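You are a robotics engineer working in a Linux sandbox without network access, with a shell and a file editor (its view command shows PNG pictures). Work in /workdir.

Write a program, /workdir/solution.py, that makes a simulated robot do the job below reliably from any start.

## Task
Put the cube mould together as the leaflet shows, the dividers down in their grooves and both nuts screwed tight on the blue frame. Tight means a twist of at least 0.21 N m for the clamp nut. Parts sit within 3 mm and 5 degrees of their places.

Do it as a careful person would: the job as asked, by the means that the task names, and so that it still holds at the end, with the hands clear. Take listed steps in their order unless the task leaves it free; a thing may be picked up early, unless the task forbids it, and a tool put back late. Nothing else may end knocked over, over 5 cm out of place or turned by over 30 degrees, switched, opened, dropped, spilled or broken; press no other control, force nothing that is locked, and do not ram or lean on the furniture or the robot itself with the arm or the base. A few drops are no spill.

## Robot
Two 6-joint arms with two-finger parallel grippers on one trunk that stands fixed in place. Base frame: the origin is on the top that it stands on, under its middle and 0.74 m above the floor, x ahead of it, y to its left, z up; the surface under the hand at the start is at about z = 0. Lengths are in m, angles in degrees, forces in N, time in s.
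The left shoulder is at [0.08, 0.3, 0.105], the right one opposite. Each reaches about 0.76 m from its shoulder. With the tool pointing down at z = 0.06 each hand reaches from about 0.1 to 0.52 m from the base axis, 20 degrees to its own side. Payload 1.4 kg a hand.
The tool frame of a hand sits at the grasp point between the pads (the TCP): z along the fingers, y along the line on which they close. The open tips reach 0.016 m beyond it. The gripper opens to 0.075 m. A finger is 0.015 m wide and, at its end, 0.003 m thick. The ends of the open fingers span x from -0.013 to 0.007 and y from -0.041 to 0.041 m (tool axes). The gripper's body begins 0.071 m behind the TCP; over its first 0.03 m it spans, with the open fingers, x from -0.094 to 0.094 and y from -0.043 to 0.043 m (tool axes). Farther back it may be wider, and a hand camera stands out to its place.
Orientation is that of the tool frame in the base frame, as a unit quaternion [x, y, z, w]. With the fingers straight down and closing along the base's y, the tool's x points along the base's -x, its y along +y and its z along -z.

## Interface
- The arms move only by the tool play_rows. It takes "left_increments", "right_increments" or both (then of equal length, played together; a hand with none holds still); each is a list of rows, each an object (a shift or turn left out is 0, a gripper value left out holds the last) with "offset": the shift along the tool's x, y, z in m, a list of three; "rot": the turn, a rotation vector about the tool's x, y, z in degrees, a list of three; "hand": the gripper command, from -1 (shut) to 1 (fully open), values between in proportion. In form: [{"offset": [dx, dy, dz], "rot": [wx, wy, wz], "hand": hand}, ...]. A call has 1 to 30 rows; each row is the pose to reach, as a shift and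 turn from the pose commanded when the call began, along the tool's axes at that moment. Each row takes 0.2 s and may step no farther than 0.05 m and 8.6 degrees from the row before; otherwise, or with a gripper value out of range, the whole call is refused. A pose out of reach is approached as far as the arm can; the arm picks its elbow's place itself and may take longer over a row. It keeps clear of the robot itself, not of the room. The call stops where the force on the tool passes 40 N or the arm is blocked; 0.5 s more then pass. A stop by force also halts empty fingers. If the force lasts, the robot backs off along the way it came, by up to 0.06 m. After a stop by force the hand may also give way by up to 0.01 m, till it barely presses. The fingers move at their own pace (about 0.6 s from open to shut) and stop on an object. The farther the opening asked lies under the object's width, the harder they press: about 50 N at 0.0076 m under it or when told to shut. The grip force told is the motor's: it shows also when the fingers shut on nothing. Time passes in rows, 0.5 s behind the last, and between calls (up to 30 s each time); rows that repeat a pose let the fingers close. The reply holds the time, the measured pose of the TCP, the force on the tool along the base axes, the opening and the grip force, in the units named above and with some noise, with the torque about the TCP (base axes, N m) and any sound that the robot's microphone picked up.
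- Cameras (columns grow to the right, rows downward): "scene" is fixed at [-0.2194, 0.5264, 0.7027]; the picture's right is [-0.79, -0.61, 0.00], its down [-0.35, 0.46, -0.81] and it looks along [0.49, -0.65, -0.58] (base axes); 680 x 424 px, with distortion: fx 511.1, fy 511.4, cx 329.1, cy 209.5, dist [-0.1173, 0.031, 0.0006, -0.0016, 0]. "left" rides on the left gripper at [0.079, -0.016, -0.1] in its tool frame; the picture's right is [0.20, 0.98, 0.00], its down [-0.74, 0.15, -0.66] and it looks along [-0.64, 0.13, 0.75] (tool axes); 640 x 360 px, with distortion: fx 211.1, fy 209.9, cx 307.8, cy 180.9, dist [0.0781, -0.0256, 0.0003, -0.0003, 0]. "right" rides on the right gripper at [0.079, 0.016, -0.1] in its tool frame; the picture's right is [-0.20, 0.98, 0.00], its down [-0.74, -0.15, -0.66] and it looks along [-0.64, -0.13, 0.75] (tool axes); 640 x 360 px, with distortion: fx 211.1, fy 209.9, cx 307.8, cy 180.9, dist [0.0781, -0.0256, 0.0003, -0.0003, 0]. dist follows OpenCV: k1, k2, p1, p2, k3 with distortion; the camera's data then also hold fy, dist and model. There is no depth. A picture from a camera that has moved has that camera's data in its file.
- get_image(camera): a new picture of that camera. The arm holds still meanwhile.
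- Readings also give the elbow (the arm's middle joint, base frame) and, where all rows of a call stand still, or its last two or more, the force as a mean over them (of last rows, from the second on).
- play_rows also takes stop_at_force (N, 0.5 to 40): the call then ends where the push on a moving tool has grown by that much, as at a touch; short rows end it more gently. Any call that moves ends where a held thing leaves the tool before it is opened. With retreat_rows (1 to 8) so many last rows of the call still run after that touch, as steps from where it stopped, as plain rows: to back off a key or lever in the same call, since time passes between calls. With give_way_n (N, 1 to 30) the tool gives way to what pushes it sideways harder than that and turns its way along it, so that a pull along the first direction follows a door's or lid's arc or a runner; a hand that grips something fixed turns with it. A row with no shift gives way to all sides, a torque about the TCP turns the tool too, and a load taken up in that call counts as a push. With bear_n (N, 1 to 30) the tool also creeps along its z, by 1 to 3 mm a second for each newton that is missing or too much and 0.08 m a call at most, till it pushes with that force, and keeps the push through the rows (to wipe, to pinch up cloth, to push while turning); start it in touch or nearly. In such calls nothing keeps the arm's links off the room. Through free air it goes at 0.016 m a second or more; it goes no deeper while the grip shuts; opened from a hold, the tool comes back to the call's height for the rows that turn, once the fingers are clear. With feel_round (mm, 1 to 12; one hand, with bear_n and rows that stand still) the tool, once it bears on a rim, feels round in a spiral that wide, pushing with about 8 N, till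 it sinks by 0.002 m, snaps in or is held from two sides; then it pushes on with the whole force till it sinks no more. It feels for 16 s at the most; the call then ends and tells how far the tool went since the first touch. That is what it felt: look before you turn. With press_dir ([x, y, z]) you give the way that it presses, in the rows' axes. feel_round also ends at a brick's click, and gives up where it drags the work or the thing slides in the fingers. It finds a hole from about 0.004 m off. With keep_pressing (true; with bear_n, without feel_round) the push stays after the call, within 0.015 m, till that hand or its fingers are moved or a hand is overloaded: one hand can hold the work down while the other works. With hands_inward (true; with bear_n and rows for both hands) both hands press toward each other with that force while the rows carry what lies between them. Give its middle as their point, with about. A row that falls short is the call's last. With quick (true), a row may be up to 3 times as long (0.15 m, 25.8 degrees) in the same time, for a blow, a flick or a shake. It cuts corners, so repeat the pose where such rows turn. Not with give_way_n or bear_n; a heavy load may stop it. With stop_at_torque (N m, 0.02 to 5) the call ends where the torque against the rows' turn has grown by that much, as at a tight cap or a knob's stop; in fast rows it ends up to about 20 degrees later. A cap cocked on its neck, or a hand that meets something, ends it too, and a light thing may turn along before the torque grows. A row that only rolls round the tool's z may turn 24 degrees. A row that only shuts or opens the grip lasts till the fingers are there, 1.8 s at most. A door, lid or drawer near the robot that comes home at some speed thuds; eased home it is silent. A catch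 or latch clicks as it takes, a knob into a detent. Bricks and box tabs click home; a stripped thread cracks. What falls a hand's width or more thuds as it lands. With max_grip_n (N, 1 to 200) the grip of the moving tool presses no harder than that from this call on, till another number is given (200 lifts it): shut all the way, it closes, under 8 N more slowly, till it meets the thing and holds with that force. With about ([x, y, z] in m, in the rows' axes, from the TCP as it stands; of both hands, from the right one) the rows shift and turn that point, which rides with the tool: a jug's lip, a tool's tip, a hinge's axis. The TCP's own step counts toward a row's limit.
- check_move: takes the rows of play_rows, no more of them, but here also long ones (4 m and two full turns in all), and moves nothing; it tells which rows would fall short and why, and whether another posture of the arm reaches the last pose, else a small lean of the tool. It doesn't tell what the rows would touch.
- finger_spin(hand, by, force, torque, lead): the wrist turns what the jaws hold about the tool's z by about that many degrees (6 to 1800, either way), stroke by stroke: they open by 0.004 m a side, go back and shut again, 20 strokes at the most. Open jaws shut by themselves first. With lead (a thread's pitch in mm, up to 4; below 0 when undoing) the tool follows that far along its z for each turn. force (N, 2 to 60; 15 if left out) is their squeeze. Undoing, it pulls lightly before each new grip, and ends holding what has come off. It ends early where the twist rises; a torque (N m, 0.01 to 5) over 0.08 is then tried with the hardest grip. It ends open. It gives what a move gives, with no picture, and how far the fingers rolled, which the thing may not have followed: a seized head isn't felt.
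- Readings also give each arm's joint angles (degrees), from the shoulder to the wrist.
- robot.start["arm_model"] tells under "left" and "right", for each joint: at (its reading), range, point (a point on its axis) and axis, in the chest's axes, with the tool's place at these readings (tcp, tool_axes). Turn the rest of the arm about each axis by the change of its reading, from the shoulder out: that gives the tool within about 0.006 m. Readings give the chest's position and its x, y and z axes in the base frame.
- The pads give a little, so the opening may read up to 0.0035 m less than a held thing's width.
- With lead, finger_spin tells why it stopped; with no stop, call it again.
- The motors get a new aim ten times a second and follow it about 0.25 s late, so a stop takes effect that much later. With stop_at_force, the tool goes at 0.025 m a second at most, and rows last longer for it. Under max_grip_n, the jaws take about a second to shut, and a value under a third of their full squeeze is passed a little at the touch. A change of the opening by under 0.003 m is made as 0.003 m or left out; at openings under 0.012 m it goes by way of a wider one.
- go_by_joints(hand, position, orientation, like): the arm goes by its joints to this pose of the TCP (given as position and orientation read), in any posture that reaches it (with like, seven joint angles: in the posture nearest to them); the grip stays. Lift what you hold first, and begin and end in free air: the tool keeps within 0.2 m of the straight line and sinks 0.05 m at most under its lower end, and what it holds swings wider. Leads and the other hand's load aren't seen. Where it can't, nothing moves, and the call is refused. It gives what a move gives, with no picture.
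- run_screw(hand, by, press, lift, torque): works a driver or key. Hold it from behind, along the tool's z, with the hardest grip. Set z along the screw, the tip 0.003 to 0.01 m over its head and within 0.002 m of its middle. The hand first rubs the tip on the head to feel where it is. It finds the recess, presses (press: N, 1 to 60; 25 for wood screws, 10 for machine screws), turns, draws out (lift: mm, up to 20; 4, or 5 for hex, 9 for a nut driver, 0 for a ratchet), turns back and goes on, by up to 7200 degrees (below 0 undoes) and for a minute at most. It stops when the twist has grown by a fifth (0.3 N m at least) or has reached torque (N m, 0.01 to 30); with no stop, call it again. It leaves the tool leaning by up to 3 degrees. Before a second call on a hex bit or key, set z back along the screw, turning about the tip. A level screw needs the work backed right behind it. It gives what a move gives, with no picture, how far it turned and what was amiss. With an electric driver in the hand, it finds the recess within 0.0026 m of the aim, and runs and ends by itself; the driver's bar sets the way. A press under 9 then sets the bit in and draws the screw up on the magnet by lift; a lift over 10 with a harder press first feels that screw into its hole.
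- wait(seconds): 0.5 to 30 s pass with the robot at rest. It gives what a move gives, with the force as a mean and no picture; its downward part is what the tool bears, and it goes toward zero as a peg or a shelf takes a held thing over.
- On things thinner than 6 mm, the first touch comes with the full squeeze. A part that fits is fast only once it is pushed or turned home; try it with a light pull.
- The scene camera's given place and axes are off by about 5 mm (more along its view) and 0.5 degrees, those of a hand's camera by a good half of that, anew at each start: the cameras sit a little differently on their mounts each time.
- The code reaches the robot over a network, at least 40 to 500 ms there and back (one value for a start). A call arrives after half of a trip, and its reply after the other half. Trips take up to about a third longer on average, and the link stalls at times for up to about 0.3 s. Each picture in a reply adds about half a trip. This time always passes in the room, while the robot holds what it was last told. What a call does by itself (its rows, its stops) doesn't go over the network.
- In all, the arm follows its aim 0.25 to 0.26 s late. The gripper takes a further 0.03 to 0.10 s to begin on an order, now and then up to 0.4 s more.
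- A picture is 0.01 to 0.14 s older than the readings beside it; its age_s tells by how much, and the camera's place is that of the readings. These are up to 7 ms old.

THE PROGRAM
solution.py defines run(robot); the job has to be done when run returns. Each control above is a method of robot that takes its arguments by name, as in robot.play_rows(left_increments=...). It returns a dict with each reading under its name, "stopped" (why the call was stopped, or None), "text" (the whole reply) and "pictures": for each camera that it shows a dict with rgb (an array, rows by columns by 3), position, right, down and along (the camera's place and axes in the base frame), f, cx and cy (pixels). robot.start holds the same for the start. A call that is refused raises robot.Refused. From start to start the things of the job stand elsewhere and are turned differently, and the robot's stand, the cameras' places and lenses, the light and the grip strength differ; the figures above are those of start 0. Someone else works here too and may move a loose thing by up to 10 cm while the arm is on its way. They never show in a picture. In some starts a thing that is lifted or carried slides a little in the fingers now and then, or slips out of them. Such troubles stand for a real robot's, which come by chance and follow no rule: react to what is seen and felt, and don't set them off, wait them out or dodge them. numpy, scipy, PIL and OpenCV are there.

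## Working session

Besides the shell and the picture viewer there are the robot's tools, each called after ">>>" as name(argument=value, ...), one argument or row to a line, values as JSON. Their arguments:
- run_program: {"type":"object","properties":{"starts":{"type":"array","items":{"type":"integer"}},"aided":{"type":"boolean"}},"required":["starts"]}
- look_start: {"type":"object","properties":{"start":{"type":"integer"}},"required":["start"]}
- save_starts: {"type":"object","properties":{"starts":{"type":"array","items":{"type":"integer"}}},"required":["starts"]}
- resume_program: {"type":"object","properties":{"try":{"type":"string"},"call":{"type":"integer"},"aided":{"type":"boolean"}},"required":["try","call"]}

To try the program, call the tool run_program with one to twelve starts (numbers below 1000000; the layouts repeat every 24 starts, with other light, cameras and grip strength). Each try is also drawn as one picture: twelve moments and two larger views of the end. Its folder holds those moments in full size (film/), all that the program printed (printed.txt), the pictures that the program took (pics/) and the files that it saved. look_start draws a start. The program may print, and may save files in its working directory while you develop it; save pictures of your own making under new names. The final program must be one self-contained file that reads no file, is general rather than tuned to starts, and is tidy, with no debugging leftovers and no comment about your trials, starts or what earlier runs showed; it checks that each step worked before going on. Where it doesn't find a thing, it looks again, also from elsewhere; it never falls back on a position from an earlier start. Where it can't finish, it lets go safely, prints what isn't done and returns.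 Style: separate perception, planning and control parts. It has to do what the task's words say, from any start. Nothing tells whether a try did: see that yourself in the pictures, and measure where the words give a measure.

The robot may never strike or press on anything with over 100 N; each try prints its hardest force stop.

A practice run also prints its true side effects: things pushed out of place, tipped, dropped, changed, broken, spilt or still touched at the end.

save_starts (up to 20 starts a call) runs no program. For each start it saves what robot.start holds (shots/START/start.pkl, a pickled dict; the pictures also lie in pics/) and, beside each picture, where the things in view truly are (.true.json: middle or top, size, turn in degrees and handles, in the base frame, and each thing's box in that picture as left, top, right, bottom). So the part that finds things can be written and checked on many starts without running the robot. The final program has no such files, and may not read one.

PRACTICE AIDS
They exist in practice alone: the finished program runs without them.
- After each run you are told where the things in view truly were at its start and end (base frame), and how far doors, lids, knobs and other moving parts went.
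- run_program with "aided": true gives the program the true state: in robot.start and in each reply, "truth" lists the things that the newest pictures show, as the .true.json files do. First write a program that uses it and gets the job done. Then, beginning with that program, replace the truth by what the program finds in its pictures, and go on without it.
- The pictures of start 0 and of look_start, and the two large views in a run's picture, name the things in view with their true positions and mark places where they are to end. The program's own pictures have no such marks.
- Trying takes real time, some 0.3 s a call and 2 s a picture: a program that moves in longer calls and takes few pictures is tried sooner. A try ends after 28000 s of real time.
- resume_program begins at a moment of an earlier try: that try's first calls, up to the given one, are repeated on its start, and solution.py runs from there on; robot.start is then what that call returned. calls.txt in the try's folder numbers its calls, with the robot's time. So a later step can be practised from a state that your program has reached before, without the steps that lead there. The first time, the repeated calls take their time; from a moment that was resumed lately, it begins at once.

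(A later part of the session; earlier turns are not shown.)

View /workdir/pics/m.png

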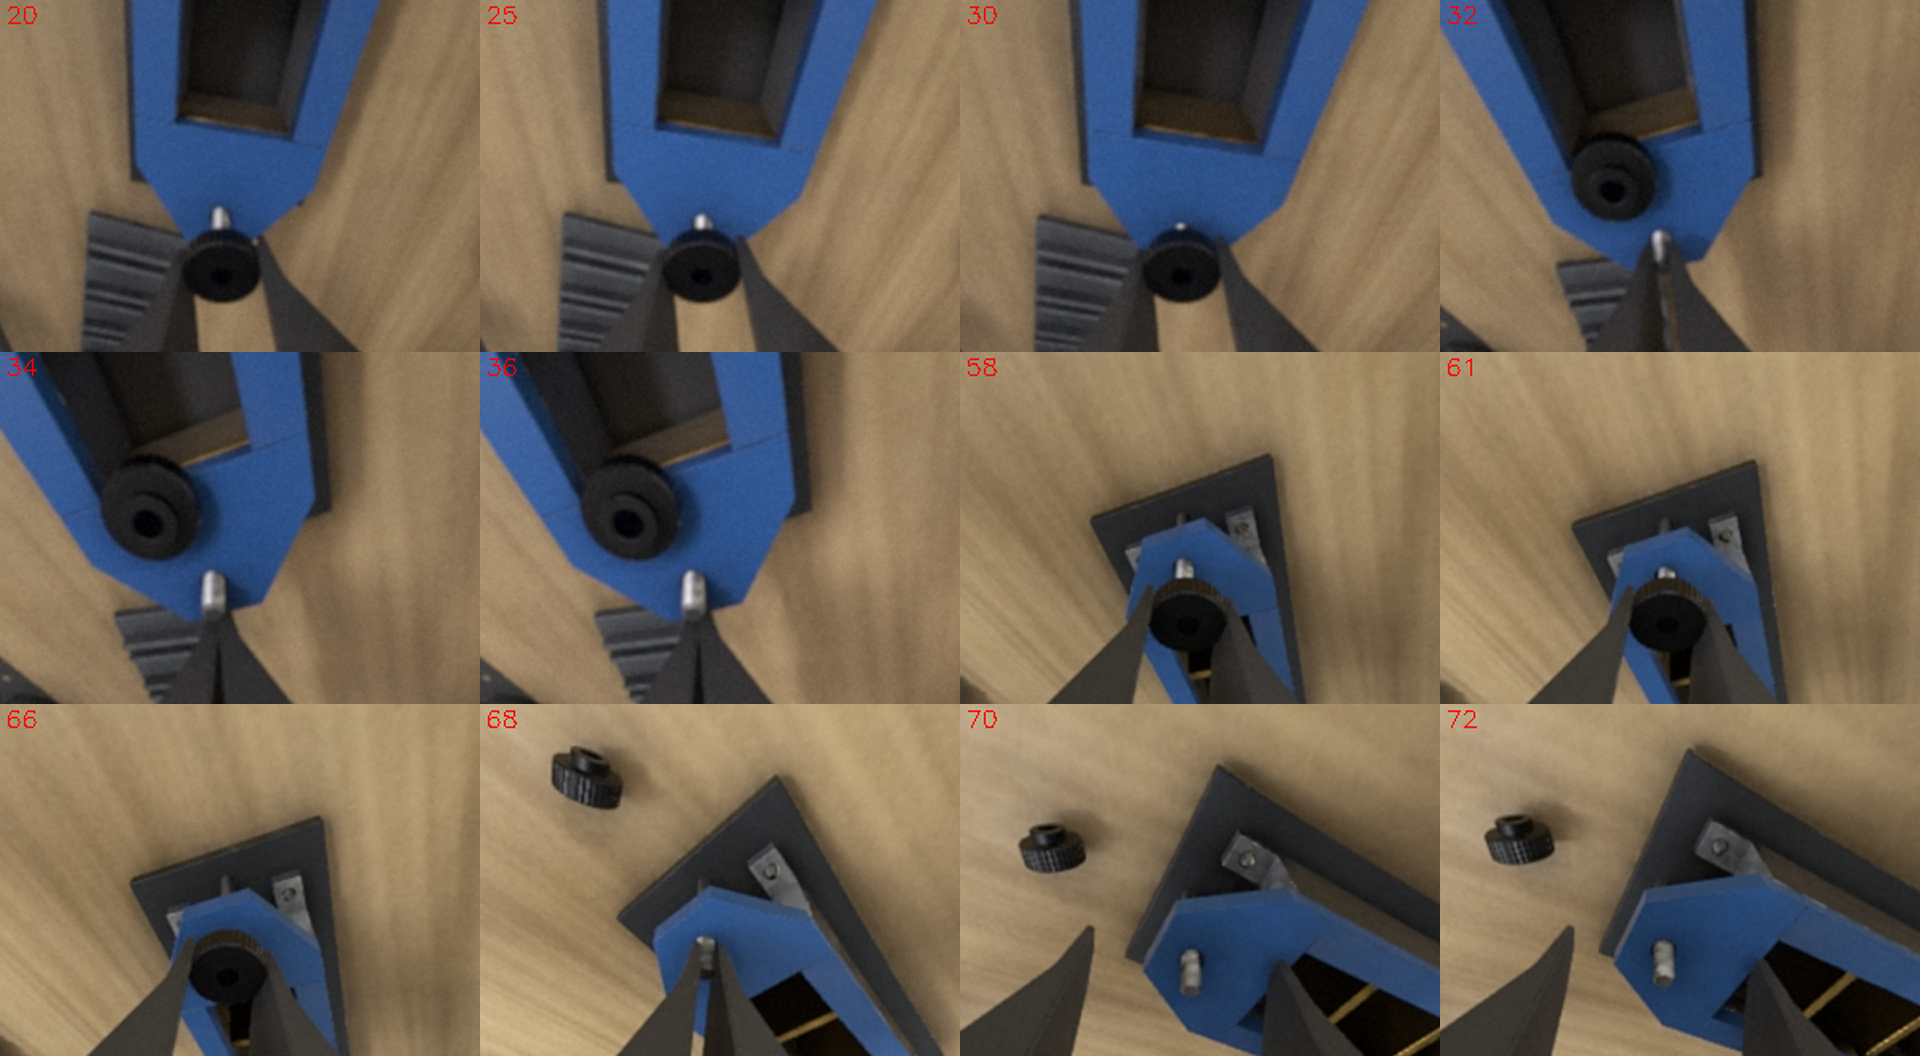

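```bash
cd /workdir && ls && wc -l src/* dev/* && cat src/a_geometry.py src/b_models.py
```

```text
dev
pics
runs
shots
solution.py
src
start0
tools_show.py
   187 src/a_geometry.py
   255 src/b_models.py
   319 src/c_perception.py
   214 src/e_planning.py
   129 src/f_arm.py
    52 dev/S.py
    55 dev/arm0.py
     5 dev/build.py
     8 dev/dv.py
    75 dev/edge.py
    62 dev/errfit.py
    13 dev/errmodel.py
   154 dev/exp1.py
   174 dev/exp2.py
    47 dev/fingerfit.py
    31 dev/geo1.py
    24 dev/harness.py
    48 dev/kin.py
    45 dev/kin0.py
    33 dev/lib0.py
     2 dev/mk.sh
    29 dev/mock.py
    16 dev/mont.py
  1977 total
"""Assembles the cube mould: two walls, four dividers, the filling frame and two clamp nuts.

The file has five parts: geometry, models (arm and things), perception, planning and control.
All lengths are in metres and all angles in radians. Poses are 4 x 4 matrices.
"""
import functools
import itertools

import cv2
import numpy as np
from scipy.spatial import ConvexHull
from scipy.spatial.distance import cdist
from scipy.spatial.transform import Rotation

# ======================================================================================
# Geometry
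# ======================================================================================

MM = 0.001
DEG = np.pi / 180
X, Y, Z = np.eye(3)
DOWN = np.diag([-1.0, 1.0, -1.0])


def turn(vector):
    """Rotation matrix of a rotation vector."""
    return cv2.Rodrigues(np.asarray(vector, float))[0]


def turn_of(matrix):
    """Rotation vector of a rotation matrix."""
    return cv2.Rodrigues(np.ascontiguousarray(matrix[:3, :3]))[0].ravel()


def pose(rotation=None, position=(0.0, 0.0, 0.0)):
    result = np.eye(4)
    if rotation is not None:
        result[:3, :3] = rotation
    result[:3, 3] = position
    return result


def flat_pose(x, y, yaw, z=0.0):
    return pose(turn(Z * yaw), (x, y, z))


def inverse(frame):
    return pose(frame[:3, :3].T, -frame[:3, :3].T @ frame[:3, 3])


def apply(frame, points):
    return np.asarray(points) @ frame[:3, :3].T + frame[:3, 3]


def shifted(frame, shift):
    return pose(frame[:3, :3], frame[:3, 3] + shift)


def raised(frame, height):
    return shifted(frame, Z * height)


def nudge(error, pivot=(0.0, 0.0, 0.0)):
    """The motion that turns by error[3:] about the pivot and shifts by error[:3]."""
    rotation = turn(error[3:6])
    return pose(rotation, error[:3] + pivot - rotation @ pivot)


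def blend(start, end, share):
    """The pose that lies the given share of the straight way from start to end."""
    rotation = turn(share * turn_of(end[:3, :3] @ start[:3, :3].T)) @ start[:3, :3]
    return pose(rotation, start[:3, 3] + share * (end[:3, 3] - start[:3, 3]))


def separation(first, second):
    """Distance and angle between two poses."""
    return (np.linalg.norm(first[:3, 3] - second[:3, 3]),
            np.linalg.norm(turn_of(first[:3, :3].T @ second[:3, :3])))


def offset(frame, reference):
    """Shift and turn (six numbers, base axes) that take the reference to the frame."""
    return np.r_[frame[:3, 3] - reference[:3, 3], turn_of(frame[:3, :3] @ reference[:3, :3].T)]


def displaced(frame, change):
    """The frame moved by such an offset."""
    return pose(turn(change[3:]) @ frame[:3, :3], frame[:3, 3] + change[:3])


def yaw_of(frame):
    return np.arctan2(frame[1, 0], frame[0, 0])


def tilt_of(frame):
    return np.arccos(np.clip(abs(frame[2, 2]), 0, 1))


def wrap(angle, period=2 * np.pi):
    return (angle + period / 2) % period - period / 2


def unit(vectors):
    return vectors / np.maximum(np.linalg.norm(vectors, axis=-1, keepdims=True), 1e-12)


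def twists(axes, origin):
    """Twists (6 x 6) of shifts along and turns about three axes through a point."""
    result = np.zeros((6, 6))
    result[:3, :3] = result[3:, 3:] = axes
    result[:3, 3:] = np.cross(origin, axes.T).T
    return result


def rectangle(length, width, x=0.0, y=0.0):
    return np.array([(-1, -1), (1, -1), (1, 1), (-1, 1)]) * (length / 2, width / 2) + (x, y)


def circle(radius, x=0.0, y=0.0, corners=16):
    angles = np.arange(corners) * 2 * np.pi / corners
    return np.c_[np.cos(angles), np.sin(angles)] * radius * (1 + 3.3 / corners ** 2) + (x, y)


def prism(outline, bottom, top):
    return np.array([(x, y, z) for x, y in outline for z in (bottom, top)])


def balls(points, radius=0.0):
    """Rows of centre and radius."""
    return np.c_[points, np.full(len(points), radius)]


def moved_balls(frame, rows):
    return np.c_[apply(frame, rows[:, :3]), rows[:, 3]]


def ball_gap(first, second):
    return (cdist(first[:, :3], second[:, :3]) - first[:, 3:] - second[:, 3]).min()


def surface_points(bodies, step):
    """The corners of convex bodies and points about a step apart on their faces."""
    points = []
    for body in bodies:
        for triangle in body[ConvexHull(body).simplices]:
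            count = int(2 * np.linalg.norm(np.ptp(triangle, axis=0)) / step) + 1
            first, second = np.triu_indices(count + 1)
            points.append(np.c_[first, second - first, count - second] @ triangle / count)
    points = np.vstack(points)
    outer = np.argsort(-np.linalg.norm(points - points.mean(0), axis=1))
    _, first = np.unique((points[outer] / step).round(), axis=0, return_index=True)
    return np.vstack([*bodies, points[outer[first]]])


class Solids:
    """A set of convex bodies, each kept as its bounding planes."""

    def __init__(self, bodies):
        self.bodies = [np.asarray(body, float) for body in bodies]
        planes = [np.unique(ConvexHull(body).equations.round(7), axis=0) for body in self.bodies]
        most = max(len(faces) for faces in planes)
        self.planes = np.array([np.resize(faces, (most, 4)) for faces in planes])
        self.corners = np.vstack(self.bodies)
        self.low, self.high = self.corners.min(0), self.corners.max(0)
        self.centre = (self.low + self.high) / 2
        self.radius = np.linalg.norm(self.high - self.centre)

    def distance(self, points):
        """A lower bound of each point's distance from the bodies, negative inside."""
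        return (self.planes[..., :3] @ points.T + self.planes[..., 3:]).max(1).min(0)

    def clearance(self, rows, limit):
        """The least distance of some balls from the bodies, if it is under the limit."""
        rows = rows[np.maximum(self.low - rows[:, :3], rows[:, :3] - self.high).max(1) - rows[:, 3] < limit]
        return (self.distance(rows[:, :3]) - rows[:, 3]).min(initial=limit)

    def hide(self, points, eye, margin):
        """Which points the bodies, grown by the margin, hide from the eye."""
        start = self.planes[..., :3] @ points.T + self.planes[..., 3:] - margin
        end = (self.planes[..., :3] @ eye + self.planes[..., 3])[..., None] - margin
        slope = end - start
        crossing = -start / np.where(np.abs(slope) < 1e-12, 1e-12, slope)
        enter = np.where(slope < 0, crossing, 0).max(1).clip(0, None)
        leave = np.where(slope >= 0, crossing, 1).min(1).clip(None, 1)
        return (enter < leave).any(0)


# ======================================================================================
# Models: the arm
# ======================================================================================

SIDES = ("left", "right")
FOOT = {"left": np.array([0.06, 0.3, 0.0]), "right": np.array([0.06, -0.3, 0.0])}
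JOINT_AXES = (Z, Y, Y, Y, X, Z)
JOINT_STEPS = np.array([(0, 0, 0), (0.02, 0, 0.105), (0, 0, 0.264), (0.245, 0, 0.06), (0, 0, -0.074), (0, 0, 0)])
JOINT_LOW = np.array([-148, -88, -88, -178, -88, -118]) * DEG
JOINT_HIGH = np.array([148, 118, 85, -2, 88, 118]) * DEG
WRIST_TO_TOOL = pose(DOWN, (-0.044, 0.0, -0.1663))
FULL_GAP = 0.075
TIP = 0.016


def other_side(side):
    return SIDES[side == "left"]


def camera_mount(sign):
    axes = [[0.2029 * sign, -0.7384, -0.6431], [0.9792, 0.153 * sign, 0.1332 * sign], [0.0, -0.6568, 0.754]]
    return pose(Rotation.from_matrix(axes).as_matrix(), (0.0786, -0.0163 * sign, -0.0996))


MOUNT = {"left": camera_mount(1), "right": camera_mount(-1)}


def arm_frames(side, joints):
    """The frames of the six joints and, last, of the tool."""
    frames = [pose(None, FOOT[side])]
    for axis, step, angle in zip(JOINT_AXES, JOINT_STEPS, joints):
        frames.append(frames[-1] @ pose(turn(axis * angle), step))
    return frames[1:] + [frames[-1] @ WRIST_TO_TOOL]


def arm_joints(side, tool):
    """The elbow-up joint angles that give this tool pose, or None if it is too far."""
    wrist = tool @ inverse(WRIST_TO_TOOL)
    x, y, z = wrist[:3, 3] - FOOT[side]
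    swing = np.arctan2(y, x)
    axes = turn(-Z * swing) @ wrist[:3, :3]
    pitch = np.arctan2(axes[0, 2], axes[2, 2])
    out = np.hypot(x, y) - JOINT_STEPS[1, 0] - JOINT_STEPS[4, 2] * np.sin(pitch)
    up = z - JOINT_STEPS[1, 2] - JOINT_STEPS[4, 2] * np.cos(pitch)
    upper, fore = np.linalg.norm(JOINT_STEPS[2:4], axis=1)
    cosine = (out ** 2 + up ** 2 - upper ** 2 - fore ** 2) / (2 * upper * fore)
    if abs(cosine) > 1:
        return None
    bend = np.arccos(cosine)
    shoulder = np.arctan2(out, up) - np.arctan2(fore * np.sin(bend), upper + fore * cosine)
    elbow = bend - np.arctan2(JOINT_STEPS[3, 0], JOINT_STEPS[3, 2])
    return np.array([swing, shoulder, elbow, pitch - shoulder - elbow,
                     np.arcsin(np.clip(-axes[1, 2], -1, 1)), np.arctan2(axes[1, 0], axes[1, 1])])


def joint_room(joints):
    """How far the joints are from the nearest end of their range."""
    return -np.pi if joints is None else min((joints - JOINT_LOW).min(), (JOINT_HIGH - joints).min())


def finger_slices(*slices):
    """Corners of a finger from its cross sections: height, rear edge and thickness in mm."""
    return np.array([(x, y, z) for z, rear, thick in slices for x in (rear, 7) for y in (0, thick)]) * MM


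FINGER = Solids([finger_slices((16, -6, 2.7), (1, -18.5, 5.5), (-11, -29, 7.7)),
                 finger_slices((-11, -29, 7.7), (-52, -68, 25.5)),
                 finger_slices((-52, -68, 25.5), (-70, -94, 25.5))])
PALM = Solids([prism(rectangle(0.102, 0.096, -0.043), -0.1, -0.064)])


def finger_poses(gap):
    """Where the two fingers are in the tool frame; the second one is a mirror image."""
    return [pose(np.diag([1.0, sign, 1.0]), (0, sign * gap / 2, 0)) for sign in (1, -1)]


def strung(start, end, count, radius):
    return balls(np.linspace(start, end, count), radius)


FINGER_BALLS = balls(surface_points(FINGER.bodies, 7 * MM))
WRIST_BALLS = np.vstack([balls(surface_points(PALM.bodies, 16 * MM), 2 * MM),
                         strung((-0.044, 0, -0.118), (-0.044, 0, -0.166), 3, 0.037),
                         strung((-0.015, 0, -0.125), (0.079, 0, -0.11), 6, 0.016)])
UPPER_ARM_BALLS = 6
LINK_BALLS = {1: strung((0, 0, 0.06), (0, 0, 0.264), UPPER_ARM_BALLS, 0.037),
              2: np.vstack([strung((0, 0, 0), (0.05, 0, 0.055), 3, 0.052),
                            strung((0.08, 0, 0.06), (0.245, 0, 0.06), 6, 0.043)]),
              3: np.array([(0, 0, -0.035, 0.04), (0.03, 0, -0.07, 0.043), (0.062, 0, -0.07, 0.043)])}


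def hand_balls(side, gap):
    """Balls that cover a hand with its camera, in the tool frame."""
    camera = balls([apply(MOUNT[side], (0, 0, -0.008))], 0.02)
    return np.vstack([moved_balls(finger, FINGER_BALLS) for finger in finger_poses(gap)] + [WRIST_BALLS, camera])


def link_balls(frames):
    return np.vstack([moved_balls(frames[joint], rows) for joint, rows in LINK_BALLS.items()])


def arm_balls(frames):
    """Few balls that cover a whole arm with its hand."""
    hand = [(-0.044, 0, -0.14, 0.045), (-0.044, 0, -0.07, 0.072), (-0.01, 0, -0.015, 0.05), (0.06, 0, -0.11, 0.045)]
    return np.vstack([link_balls(frames), moved_balls(frames[-1], np.array(hand))])


def pedestal(side):
    x, y, _ = FOOT[side]
    return [prism(circle(0.046, x + 0.005, y, 8), 0, 0.14), prism(rectangle(0.075, 0.205, x, y), 0, 0.008)]


MAST = [prism(circle(0.052, corners=12), 0, 0.115),
        np.vstack([prism(circle(0.03, x, corners=8), z, z + 0.01) for x, z in ((0, 0.1), (-0.2, 0.7))])]
PEDESTALS = {side: Solids(pedestal(side)) for side in SIDES}
TRUNK = Solids(MAST)


# ======================================================================================
# Models: the things
# ======================================================================================

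# Mixes of red, green and blue, each counted against the table's wood, in which a thing stands out.
TINTS = {"dark": (-0.75, -0.45, 0.2), "steel": (-0.9, -0.3, 1.2), "blue": (-0.8, 0.0, 0.6),
         "brass": (0.9, 0.5, -1.4), "light": (0.7, 0.5, 0.0), "black": (-0.35, -0.4, -0.3),
         "paper": (-0.7, 0.0, 1.0)}
TINT_NAMES = list(TINTS)
OUTLINE, CREASE, ALWAYS = range(3)


def rim(outline, height, facing, tint, mode=OUTLINE, step=3 * MM):
    """Samples along the rim of a level face that faces up (1) or down (-1).

    A row holds the point, the rim's direction, the normals of the face and of the flank, the tint and
    the mode. An OUTLINE counts only where it borders the background, a CREASE wherever the face shows.
    """
    rows = []
    for start, end in zip(outline, np.roll(outline, -1, axis=0)):
        along = unit(end - start)
        count = max(1, round(np.linalg.norm(end - start) / step))
        for share in (np.arange(count) + 0.5) / count:
            rows.append([*(start + share * (end - start)), height, *along, 0, 0, 0, facing,
                         along[1], -along[0], 0, TINT_NAMES.index(tint), mode])
    return np.array(rows)


def uprights(outline, bottom, top, tint, step=3 * MM):
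    """Samples along the upright edges of a prism, in the form of rim()."""
    along = unit(np.roll(outline, -1, axis=0) - outline)
    normals = np.c_[along[:, 1], -along[:, 0], np.zeros(len(along))]
    return np.array([[*corner, z, *Z, *before, *after, TINT_NAMES.index(tint), OUTLINE]
                     for corner, before, after in zip(outline, np.roll(normals, 1, axis=0), normals)
                     for z in np.arange(bottom + step / 2, top, step)])


def silhouette(outline, bottom, top, tint, step=3 * MM):
    return np.vstack([rim(outline, top, 1, tint, step=step), rim(outline, bottom, -1, tint, step=step),
                      uprights(outline, bottom, top, tint, step)])


class Shape:
    """What is known of a kind of thing: its convex bodies and the edges that show in pictures."""

    def __init__(self, name, bodies, edges):
        self.name = name
        self.solids = Solids(bodies)
        self.edges = np.vstack(edges)

    def balls(self):
        return balls(surface_points(self.solids.bodies, 9 * MM))


PLATE, WALL_HEIGHT, FRAME_HEIGHT, NUT_HEIGHT = 0.012, 0.050, 0.012, 0.016
STUD_X, STUD_TOP, STUD_RADIUS = 0.120, 0.094, 0.004
PIN_X, PIN_Y, PIN_TOP = 0.107, 0.033, 0.028
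WALL_WIDTH, WALL_END, LUG_END, LUG_HEIGHT = 0.016, 0.093, 0.115, 0.008
GROOVES, GROOVE_WIDTH, GROOVE_DEPTH = (-0.084, -0.028, 0.028, 0.084), 0.0072, 0.004
DIVIDER_THICK, DIVIDER_WIDTH = 0.006, 0.057
SLOTS, SLOT_FLOOR = (-0.066, -0.022, 0.022, 0.066), 0.010
WINDOW_LENGTH, WINDOW_WIDTH, FRAME_WIDTH = 0.162, 0.050, 0.082
NUT_RADIUS = 0.0143


def base_shape():
    plate = rectangle(0.274, 0.116)
    studs = [prism(circle(STUD_RADIUS, x, corners=8), PLATE, STUD_TOP) for x in (-STUD_X, STUD_X)]
    pins = [prism(rectangle(0.006, 0.006, x, y), PLATE, PIN_TOP) for x in (-PIN_X, PIN_X) for y in (-PIN_Y, PIN_Y)]
    return Shape("base", [prism(plate, 0, PLATE)] + studs + pins, [silhouette(plate, 0.002, PLATE, "dark", 4 * MM)])


def wall_shape():
    """The grooves are on the wall's -y side."""
    half, floor = WALL_WIDTH / 2, WALL_WIDTH / 2 - GROOVE_DEPTH
    top = [(-WALL_END, -half), (WALL_END, -half), (WALL_END, half)]
    for x in GROOVES[::-1]:
        right, left = x + GROOVE_WIDTH / 2, x - GROOVE_WIDTH / 2
        top += [(right, half), (right, floor), (left, floor), (left, half)]
    top = -np.array(top + [(-WALL_END, half)])
    lugs = rectangle(2 * LUG_END, WALL_WIDTH)
    lug_rim = rim(lugs, LUG_HEIGHT, 1, "steel", CREASE)
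    holes = [rim(circle(0.0036, x, corners=8)[::-1], LUG_HEIGHT, 1, "steel", CREASE) for x in (-PIN_X, PIN_X)]
    return Shape("wall", [prism(rectangle(2 * WALL_END, WALL_WIDTH), 0, WALL_HEIGHT), prism(lugs, 0, LUG_HEIGHT)],
                 [rim(top, WALL_HEIGHT, 1, "steel", CREASE, 2 * MM), lug_rim[np.abs(lug_rim[:, 0]) > WALL_END]] + holes)


def divider_shape():
    outline = rectangle(DIVIDER_THICK, DIVIDER_WIDTH)
    return Shape("divider", [prism(outline, 0, WALL_HEIGHT)], [silhouette(outline, 0, WALL_HEIGHT, "brass", 2 * MM)])


def frame_shape(tip_width=0.032, shoulder=0.100):
    end = np.array([(shoulder, -FRAME_WIDTH / 2), (0.136, -tip_width / 2), (0.136, tip_width / 2),
                    (shoulder, FRAME_WIDTH / 2)])
    end_body = np.vstack([end, [(WINDOW_LENGTH / 2, y) for y in (FRAME_WIDTH / 2, -FRAME_WIDTH / 2)]])
    rails = [rectangle(WINDOW_LENGTH + 0.002, (FRAME_WIDTH - WINDOW_WIDTH) / 2, 0, sign * (FRAME_WIDTH + WINDOW_WIDTH) / 4)
             for sign in (1, -1)]
    window = rectangle(WINDOW_LENGTH, WINDOW_WIDTH)[::-1]
    return Shape("frame", [prism(outline, 0, FRAME_HEIGHT) for outline in rails + [end_body, -end_body]],
                 [silhouette(np.vstack([end, -end]), 0, FRAME_HEIGHT, "blue"), silhouette(window, 0, FRAME_HEIGHT, "blue")])


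def nut_shape():
    return Shape("nut", [prism(circle(NUT_RADIUS, corners=12), 0, NUT_HEIGHT)],
                 [silhouette(circle(NUT_RADIUS, corners=36), 0, NUT_HEIGHT, "black")])


def holder_shape():
    plate = rectangle(0.180, 0.076)
    ribs = [prism(rectangle(0.018, 0.066, x), SLOT_FLOOR, 0.022) for x in SLOTS]
    return Shape("holder", [prism(plate, 0, SLOT_FLOOR)] + ribs, [silhouette(plate, 0, SLOT_FLOOR, "dark", 4 * MM)])


def leaflet_shape():
    """A board that leans back over its foot; it faces -y."""
    profile = [(-0.0965, 0.0), (-0.0965, 0.008), (0.054, 0.265), (0.06, 0.262), (0.0965, 0.0)]
    foot = rim(rectangle(0.42, 0.193), 0.002, 1, "paper", ALWAYS, 8 * MM)
    return Shape("leaflet", [[(x, y, z) for x in (-0.21, 0.21) for y, z in profile]], [foot[foot[:, 1] < -0.096]])


def fingers_shape(gap):
    """Both fingers in the tool frame, with their outer front edges and inner rear edges."""
    lines = [(Y, [(6.45, 3.4, 12), (6.4, 5.45, 1), (6.4, 7.45, -10.5), (6.4, 14.7, -28), (6.3, 22.3, -46)]),
             (-Y, [(-5.85, 0.1, 15), (-9.25, 0.05, 11), (-18.4, 0.15, 1), (-33.9, 1.25, -16), (-51.2, 2.45, -35)])]
    edges = [[*apply(finger, start + share * (end - start)), *finger[:3, :3] @ unit(end - start), 0, 0, 0,
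              *finger[:3, :3] @ outward, TINT_NAMES.index("black"), ALWAYS]
             for finger in finger_poses(gap) for outward, line in lines
             for start, end in itertools.pairwise(np.array(line) * MM) for share in np.arange(0.1, 1, 0.2)]
    return Shape("fingers", [apply(finger, body) for finger in finger_poses(gap) for body in FINGER.bodies], edges)


BASE, WALL, DIVIDER = base_shape(), wall_shape(), divider_shape()
FRAME, NUT, HOLDER, LEAFLET = frame_shape(), nut_shape(), holder_shape(), leaflet_shape()
```

```bash
cd /workdir && cat src/c_perception.py
```

```text
# ======================================================================================
# Perception: pictures
# ======================================================================================

def wood_colour(rgb):
    """The colour of the lit table top in a picture, or None if too little of it shows."""
    pixels = rgb[::4, ::4].reshape(-1, 3).astype(float) + 1
    green, blue = pixels[:, 1] / pixels[:, 0], pixels[:, 2] / pixels[:, 0]
    warm = (green > 0.68) & (green < 0.97) & (blue > 0.38) & (blue < 0.8) & (blue < 0.86 * green) & (pixels[:, 0] > 60)
    if warm.mean() < 0.04:
        return None
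    pixels = pixels[warm]
    return np.median(pixels[pixels[:, 0] >= np.percentile(pixels[:, 0], 40)], axis=0)


class View:
    """One picture with its lens; the colours are counted against the wood of the table."""

    def __init__(self, camera, picture, wood, gap):
        self.camera, self.gap = camera, gap
        self.told = pose(np.array([picture["right"], picture["down"], picture["along"]]).T, picture["position"])
        self.told[:3, :3] = Rotation.from_matrix(self.told[:3, :3]).as_matrix()
        self.focal = np.array([picture["f"], picture.get("fy", picture["f"])])
        self.centre = np.array([picture["cx"], picture["cy"]])
        self.lens = np.array(picture.get("dist", np.zeros(5)), float)
        self.colours = (picture["rgb"] / wood).astype(np.float32)
        self.size = np.array(self.colours.shape[1::-1])
        self.widest = 1.15 * np.sum((self.size / 2 / self.focal) ** 2)
        self.tints = {}

    def tint(self, name):
        if name not in self.tints:
            self.tints[name] = cv2.GaussianBlur(self.colours @ np.float32(TINTS[name]), (0, 0), 0.6)
        return self.tints[name]

    def project(self, points):
        """Pixels of points given in the camera's frame; far outside the picture if they are not in view."""
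        depth = np.maximum(points[:, 2], 1e-3)
        x, y = points[:, 0] / depth, points[:, 1] / depth
        square = x * x + y * y
        capped = np.minimum(square, self.widest)
        k1, k2, p1, p2, k3 = self.lens
        gain = 1 + capped * (k1 + capped * (k2 + capped * k3))
        x, y = (x * gain + 2 * p1 * x * y + p2 * (capped + 2 * x * x),
                y * gain + 2 * p2 * x * y + p1 * (capped + 2 * y * y))
        pixels = np.c_[x, y] * self.focal + self.centre
        pixels[(points[:, 2] < 0.01) | (square > self.widest)] = -1e4
        return pixels

    def contains(self, pixels, border=3):
        return ((pixels > border) & (pixels < self.size - 1 - border)).all(1)

    def find_edges(self, tint, pixels, normals, reach):
        """Where within reach along each normal the tint falls off most steeply, and by how much."""
        steps = np.arange(-reach.max() - 1, reach.max() + 1.25, 0.5)
        line = pixels[:, None] + normals[:, None] * steps[:, None]
        across = normals[:, None, ::-1] * (0.8, -0.8)
        profile = sum(cv2.remap(self.tint(tint), (line + side * across).astype(np.float32), None, cv2.INTER_CUBIC,
                                borderMode=cv2.BORDER_REPLICATE) for side in (-1, 0, 1)) / 3
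        fall = profile[:, :-2] - profile[:, 2:]
        before, here, after, steps = fall[:, :-2], fall[:, 1:-1], fall[:, 2:], steps[2:-2]
        nearness = 1 - 0.6 * (steps / reach[:, None]) ** 2
        merit = np.where((here >= before) & (here >= after) & (nearness >= 0.4), here * nearness, 0)
        best = np.arange(len(pixels)), merit.argmax(1)
        bend = np.minimum(before[best] - 2 * here[best] + after[best], -1e-6)
        offsets = steps[best[1]] + np.clip(0.25 * (before[best] - after[best]) / bend, -0.5, 0.5)
        return offsets, np.where(merit[best] > 0, here[best], 0)


# ======================================================================================
# Perception: the estimate of the arms' errors and of the things' poses
# ======================================================================================

def spread(shift, angle):
    """Standard deviations of a pose from millimetres and degrees, each one number or three."""
    return np.r_[np.broadcast_to(shift, 3) * MM, np.broadcast_to(angle, 3) * DEG]


def resting(shift, angle):
    return spread((shift, shift, 0.15), (0.05, 0.05, angle))


ARM_ERRORS = {"foot": spread(5, (1, 1, 0.5)), "zero": np.array([1.5, 1.5, 1.5, 3, 3, 3]) * DEG,
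              "play": np.array([0.2, 0.15, 0.15, 0.25, 0.25, 0.25]) * DEG, "mount": spread(2.5, 0.35)}
EDGE_NOISE = 0.3
EDGE_STRENGTH = 0.035


class Thing:
    """A thing whose pose is kept relative to what carries it: the table (None), a hand or another thing."""

    def __init__(self, shape):
        self.shape = shape
        self.parent, self.local, self.pivot = None, np.eye(4), np.zeros(3)


class Match:
    """The edges of one thing as found in one picture."""

    def __init__(self, thing, edges, normals, found, strength):
        self.thing, self.edges, self.normals, self.found, self.strength = thing, edges, normals, found, strength
        self.misses = np.full(len(edges), np.inf)

    @property
    def agreeing(self):
        return (np.abs(self.misses) < 0.8) & (self.strength > EDGE_STRENGTH)

    @property
    def share(self):
        return self.agreeing.mean() if len(self.edges) else 0.0


class World:
    """A Kalman filter over named blocks of errors: of the arms, the cameras and the things."""

    def __init__(self):
        self.slots, self.error, self.covariance = {}, np.zeros(0), np.zeros((0, 0))
        self.things, self.joints, self.gaps, self.wood = [], {}, {}, {}
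        self.reset("scene", spread((5, 5, 9), 0.5))
        for side, (name, sigma) in itertools.product(SIDES, ARM_ERRORS.items()):
            self.reset((side, name), sigma)
        for camera in SIDES + ("scene",):
            self.reset((camera, "fringe"), np.full(len(TINTS), 0.25))

    def reset(self, block, sigma):
        if block not in self.slots:
            self.slots[block] = np.arange(len(sigma)) + len(self.error)
            self.error = np.pad(self.error, (0, len(sigma)))
            self.covariance = np.pad(self.covariance, (0, len(sigma)))
        self.fade(block, 0.0, sigma)

    def fade(self, block, keep, sigma):
        """Keeps that share of what is known of a block and adds new uncertainty."""
        slots = self.slots[block]
        self.error[slots] *= keep
        self.covariance[slots] *= np.reshape(keep, (-1, 1))
        self.covariance[:, slots] *= keep
        self.covariance[slots, slots] += sigma ** 2

    def loosen(self, block, sigma):
        self.fade(block, 1.0, sigma)

    def value(self, block):
        return self.error[self.slots[block]]

    def snapshot(self):
        return (dict(self.slots), self.error.copy(), self.covariance.copy(),
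                [(thing, thing.parent, thing.local, thing.pivot) for thing in self.things])

    def restore(self, snapshot):
        self.slots, self.error, self.covariance = dict(snapshot[0]), snapshot[1].copy(), snapshot[2].copy()
        self.things = [thing for thing, *_ in snapshot[3]]
        for thing, *state in snapshot[3]:
            thing.parent, thing.local, thing.pivot = state

    def put(self, thing, parent, local, sigma):
        """Notes anew where a thing is, relative to its parent."""
        thing.parent, thing.local = parent, local
        thing.pivot = np.zeros(3) if parent in SIDES else apply(local, thing.shape.solids.centre * (1, 1, 0))
        self.reset(thing, sigma)
        if thing not in self.things:
            self.things.append(thing)
        return thing

    def forget(self, thing):
        self.things.remove(thing)
        kept = np.setdiff1d(np.arange(len(self.error)), self.slots.pop(thing))
        self.error, self.covariance = self.error[kept], self.covariance[np.ix_(kept, kept)]
        self.slots = {block: np.searchsorted(kept, slots) for block, slots in self.slots.items()}

    def note_joints(self, side, joints):
        """The play of a joint is forgotten as the joint moves on."""
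        travel = np.abs(joints - self.joints.get(side, joints))
        keep = np.exp(-np.minimum(travel / (4 * DEG), 0.25) - np.linalg.norm(travel) / (40 * DEG))
        self.fade((side, "play"), keep, ARM_ERRORS["play"] * np.sqrt(1 - keep ** 2))
        self.joints[side] = joints

    def view(self, camera, picture):
        wood = wood_colour(picture["rgb"])
        self.wood[camera] = self.wood.get(camera, np.array([180.0, 150.0, 105.0])) if wood is None else wood
        view = View(camera, picture, self.wood[camera], self.gaps.get(camera))
        if camera in SIDES:
            view.joints = arm_joints(camera, view.told @ inverse(MOUNT[camera]))
            self.note_joints(camera, view.joints)
        return view

    def true_frames(self, side, joints):
        """Where the arm's joints and tool really are when the motors read these angles."""
        foot = nudge(self.value((side, "foot")), FOOT[side])
        angles = joints + self.value((side, "zero")) + self.value((side, "play"))
        return [foot @ frame for frame in arm_frames(side, angles)]

    def joints_for(self, side, tool):
        """The motor angles that really bring the tool to this pose, or None."""
        angles = arm_joints(side, inverse(nudge(self.value((side, "foot")), FOOT[side])) @ tool)
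        return None if angles is None else angles - self.value((side, "zero")) - self.value((side, "play"))

    def pose(self, item):
        """The pose of a tool (by its side) or a thing."""
        return self.locate(item)[0]

    def local_pose(self, thing):
        return nudge(self.value(thing), thing.pivot) @ thing.local

    def locate(self, item):
        """The pose of a tool or a thing, and its twist per unit of each error."""
        if item is None:
            return np.eye(4), np.zeros((6, len(self.error)))
        if item in SIDES:
            slope = np.zeros((6, len(self.error)))
            *frames, tool = self.true_frames(item, self.joints[item])
            axes = np.array([frame[:3, :3] @ axis for frame, axis in zip(frames, JOINT_AXES)])
            screws = np.c_[np.cross([frame[:3, 3] for frame in frames], axes), axes].T
            slope[:, self.slots[item, "zero"]] = slope[:, self.slots[item, "play"]] = screws
            slope[:, self.slots[item, "foot"]] = twists(np.eye(3), FOOT[item])
            return tool, slope
        parent, slope = self.locate(item.parent)
        slope[:, self.slots[item]] = twists(parent[:3, :3], apply(parent, item.pivot + self.value(item)[:3]))
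        return parent @ self.local_pose(item), slope

    def locate_camera(self, view):
        if view.camera in SIDES:
            tool, slope = self.locate(view.camera)
            block, told = (view.camera, "mount"), tool @ MOUNT[view.camera]
        else:
            block, told, slope = "scene", view.told, np.zeros((6, len(self.error)))
        camera = told @ nudge(self.value(block))
        slope[:, self.slots[block]] = twists(camera[:3, :3], camera[:3, 3])
        return camera, slope

    def hidden(self, view, eye, points, ignored=()):
        """Which points are hidden from the eye by the camera's own hand or by a known thing."""
        blockers = [(thing.shape.solids, self.pose(thing), 1.2 * MM) for thing in self.things if thing not in ignored]
        if view.camera in SIDES:
            tool = eye @ inverse(MOUNT[view.camera] @ nudge(self.value((view.camera, "mount"))))
            blockers += [(PALM, tool, 3 * MM)] + [(FINGER, tool @ finger, 1.8 * MM) for finger in finger_poses(view.gap)]
        hidden = np.zeros(len(points), bool)
        sights = unit(points - eye[:3, 3])
        for solids, frame, margin in blockers:
            towards = apply(frame, solids.centre) - eye[:3, 3]
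            near = (np.linalg.norm(np.cross(sights, towards), axis=1) < solids.radius + 2 * margin) & ~hidden
            if near.any():
                local = inverse(frame)
                hidden[near] = solids.hide(apply(local, points[near]), apply(local, eye[:3, 3]), margin)
        return hidden

    def visible_edges(self, view, thing):
        """The edge samples of a thing that should show in the picture, thinned to the picture's grain."""
        camera, frame = self.locate_camera(view)[0], self.pose(thing)
        edges, eye = thing.shape.edges, apply(inverse(frame), camera[:3, 3])
        sight = unit(eye - edges[:, :3])
        face, flank = (sight * edges[:, 6:9]).sum(1), (sight * edges[:, 9:12]).sum(1)
        edges = edges[np.choose(edges[:, 13].astype(int), [face * flank < 0, face > 0.12, True])]
        pixels = view.project(apply(inverse(camera) @ frame, edges[:, :3]))
        _, first = np.unique((pixels // 2) @ (1, 4096) + edges[:, 12] / 8, return_index=True)
        edges = edges[first[view.contains(pixels[first])]]
        if thing.shape.name == "fingers":
            return edges
        edges = edges[~thing.shape.solids.hide(edges[:, :3], eye, -0.4 * MM)]
        return edges[~self.hidden(view, camera, apply(frame, edges[:, :3]), [thing])]

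    def linearise(self, view, thing, edges, normals=None):
        """Expected pixels of edge samples, their outward normals, and how they move with the errors."""
        (camera, camera_slope), (frame, thing_slope) = self.locate_camera(view), self.locate(thing)
        relative = inverse(camera) @ frame
        points = apply(relative, edges[:, :3])
        pixels = view.project(points)
        rates = np.stack([view.project(points + axis * 1e-5) - pixels for axis in np.eye(3)], axis=2) / 1e-5
        if normals is None:
            def seen(directions):
                return np.einsum("nij,nj->ni", rates, directions @ relative[:3, :3].T)
            normals = unit(seen(edges[:, 3:6]))[:, ::-1] * (1, -1)
            outward = edges[:, 9:12] + edges[:, 6:9] * (edges[:, 13:14] == OUTLINE)
            normals *= np.where((seen(outward) * normals).sum(1) < 0, -1, 1)[:, None]
        pull = np.einsum("ni,nij->nj", normals, rates) @ camera[:3, :3].T
        slope = np.c_[pull, np.cross(apply(frame, edges[:, :3]), pull)] @ (thing_slope - camera_slope)
        fringe = self.slots[view.camera, "fringe"][edges[:, 12].astype(int)]
        slope[np.arange(len(edges)), fringe] = 1
        return pixels + normals * self.error[fringe, None], normals, slope

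    def observe_fingers(self, view):
        """Finds out how the camera sits on its hand from the open fingers in its picture."""
        fingers = self.put(Thing(fingers_shape(view.gap)), view.camera, np.eye(4), spread(0.15, 0.1))
        match, = self.observe(view, [fingers])
        self.forget(fingers)
        return match

    def match(self, view, thing, limit):
        edges = self.visible_edges(view, thing)
        pixels, normals, slope = self.linearise(view, thing, edges)
        reach = np.clip(3 * np.sqrt(((slope @ self.covariance) * slope).sum(1)) + 1, 2, limit)
        offsets, strength = np.zeros((2, len(edges)))
        for tint in np.unique(edges[:, 12]).astype(int):
            chosen = edges[:, 12] == tint
            offsets[chosen], strength[chosen] = view.find_edges(TINT_NAMES[tint], pixels[chosen], normals[chosen],
                                                                reach[chosen])
        return Match(thing, edges, normals, pixels + normals * offsets[:, None], strength)

    def observe(self, view, things, limits=(12, 7, 4, 2.5, 2)):
        """Fits the things' edges to a picture, from coarse to fine, and updates the whole estimate."""
        prior, information = self.error.copy(), np.linalg.inv(self.covariance)
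        for limit in limits:
            matches = [self.match(view, thing, limit) for thing in things]
            for tolerance in (limit / 2, limit / 4, max(limit / 8, 0.4)):
                normal, gradient = information.copy(), information @ (prior - self.error)
                for match in matches:
                    pixels, _, slope = self.linearise(view, match.thing, match.edges, match.normals)
                    match.misses = ((match.found - pixels) * match.normals).sum(1)
                    weights = np.clip(match.strength / EDGE_STRENGTH - 0.7, 0, 2) / 2
                    weights *= (1 + (match.misses / tolerance / 1.5) ** 2) ** -2
                    weights /= (1 + weights.sum() / 80) * max(EDGE_NOISE, limit / 10) ** 2
                    normal += slope.T @ (slope * weights[:, None])
                    gradient += slope.T @ (match.misses * weights)
                self.error = self.error + np.linalg.solve(normal, gradient)
        self.covariance = np.linalg.inv(normal)
        self.covariance = (self.covariance + self.covariance.T) / 2
        return matches
```

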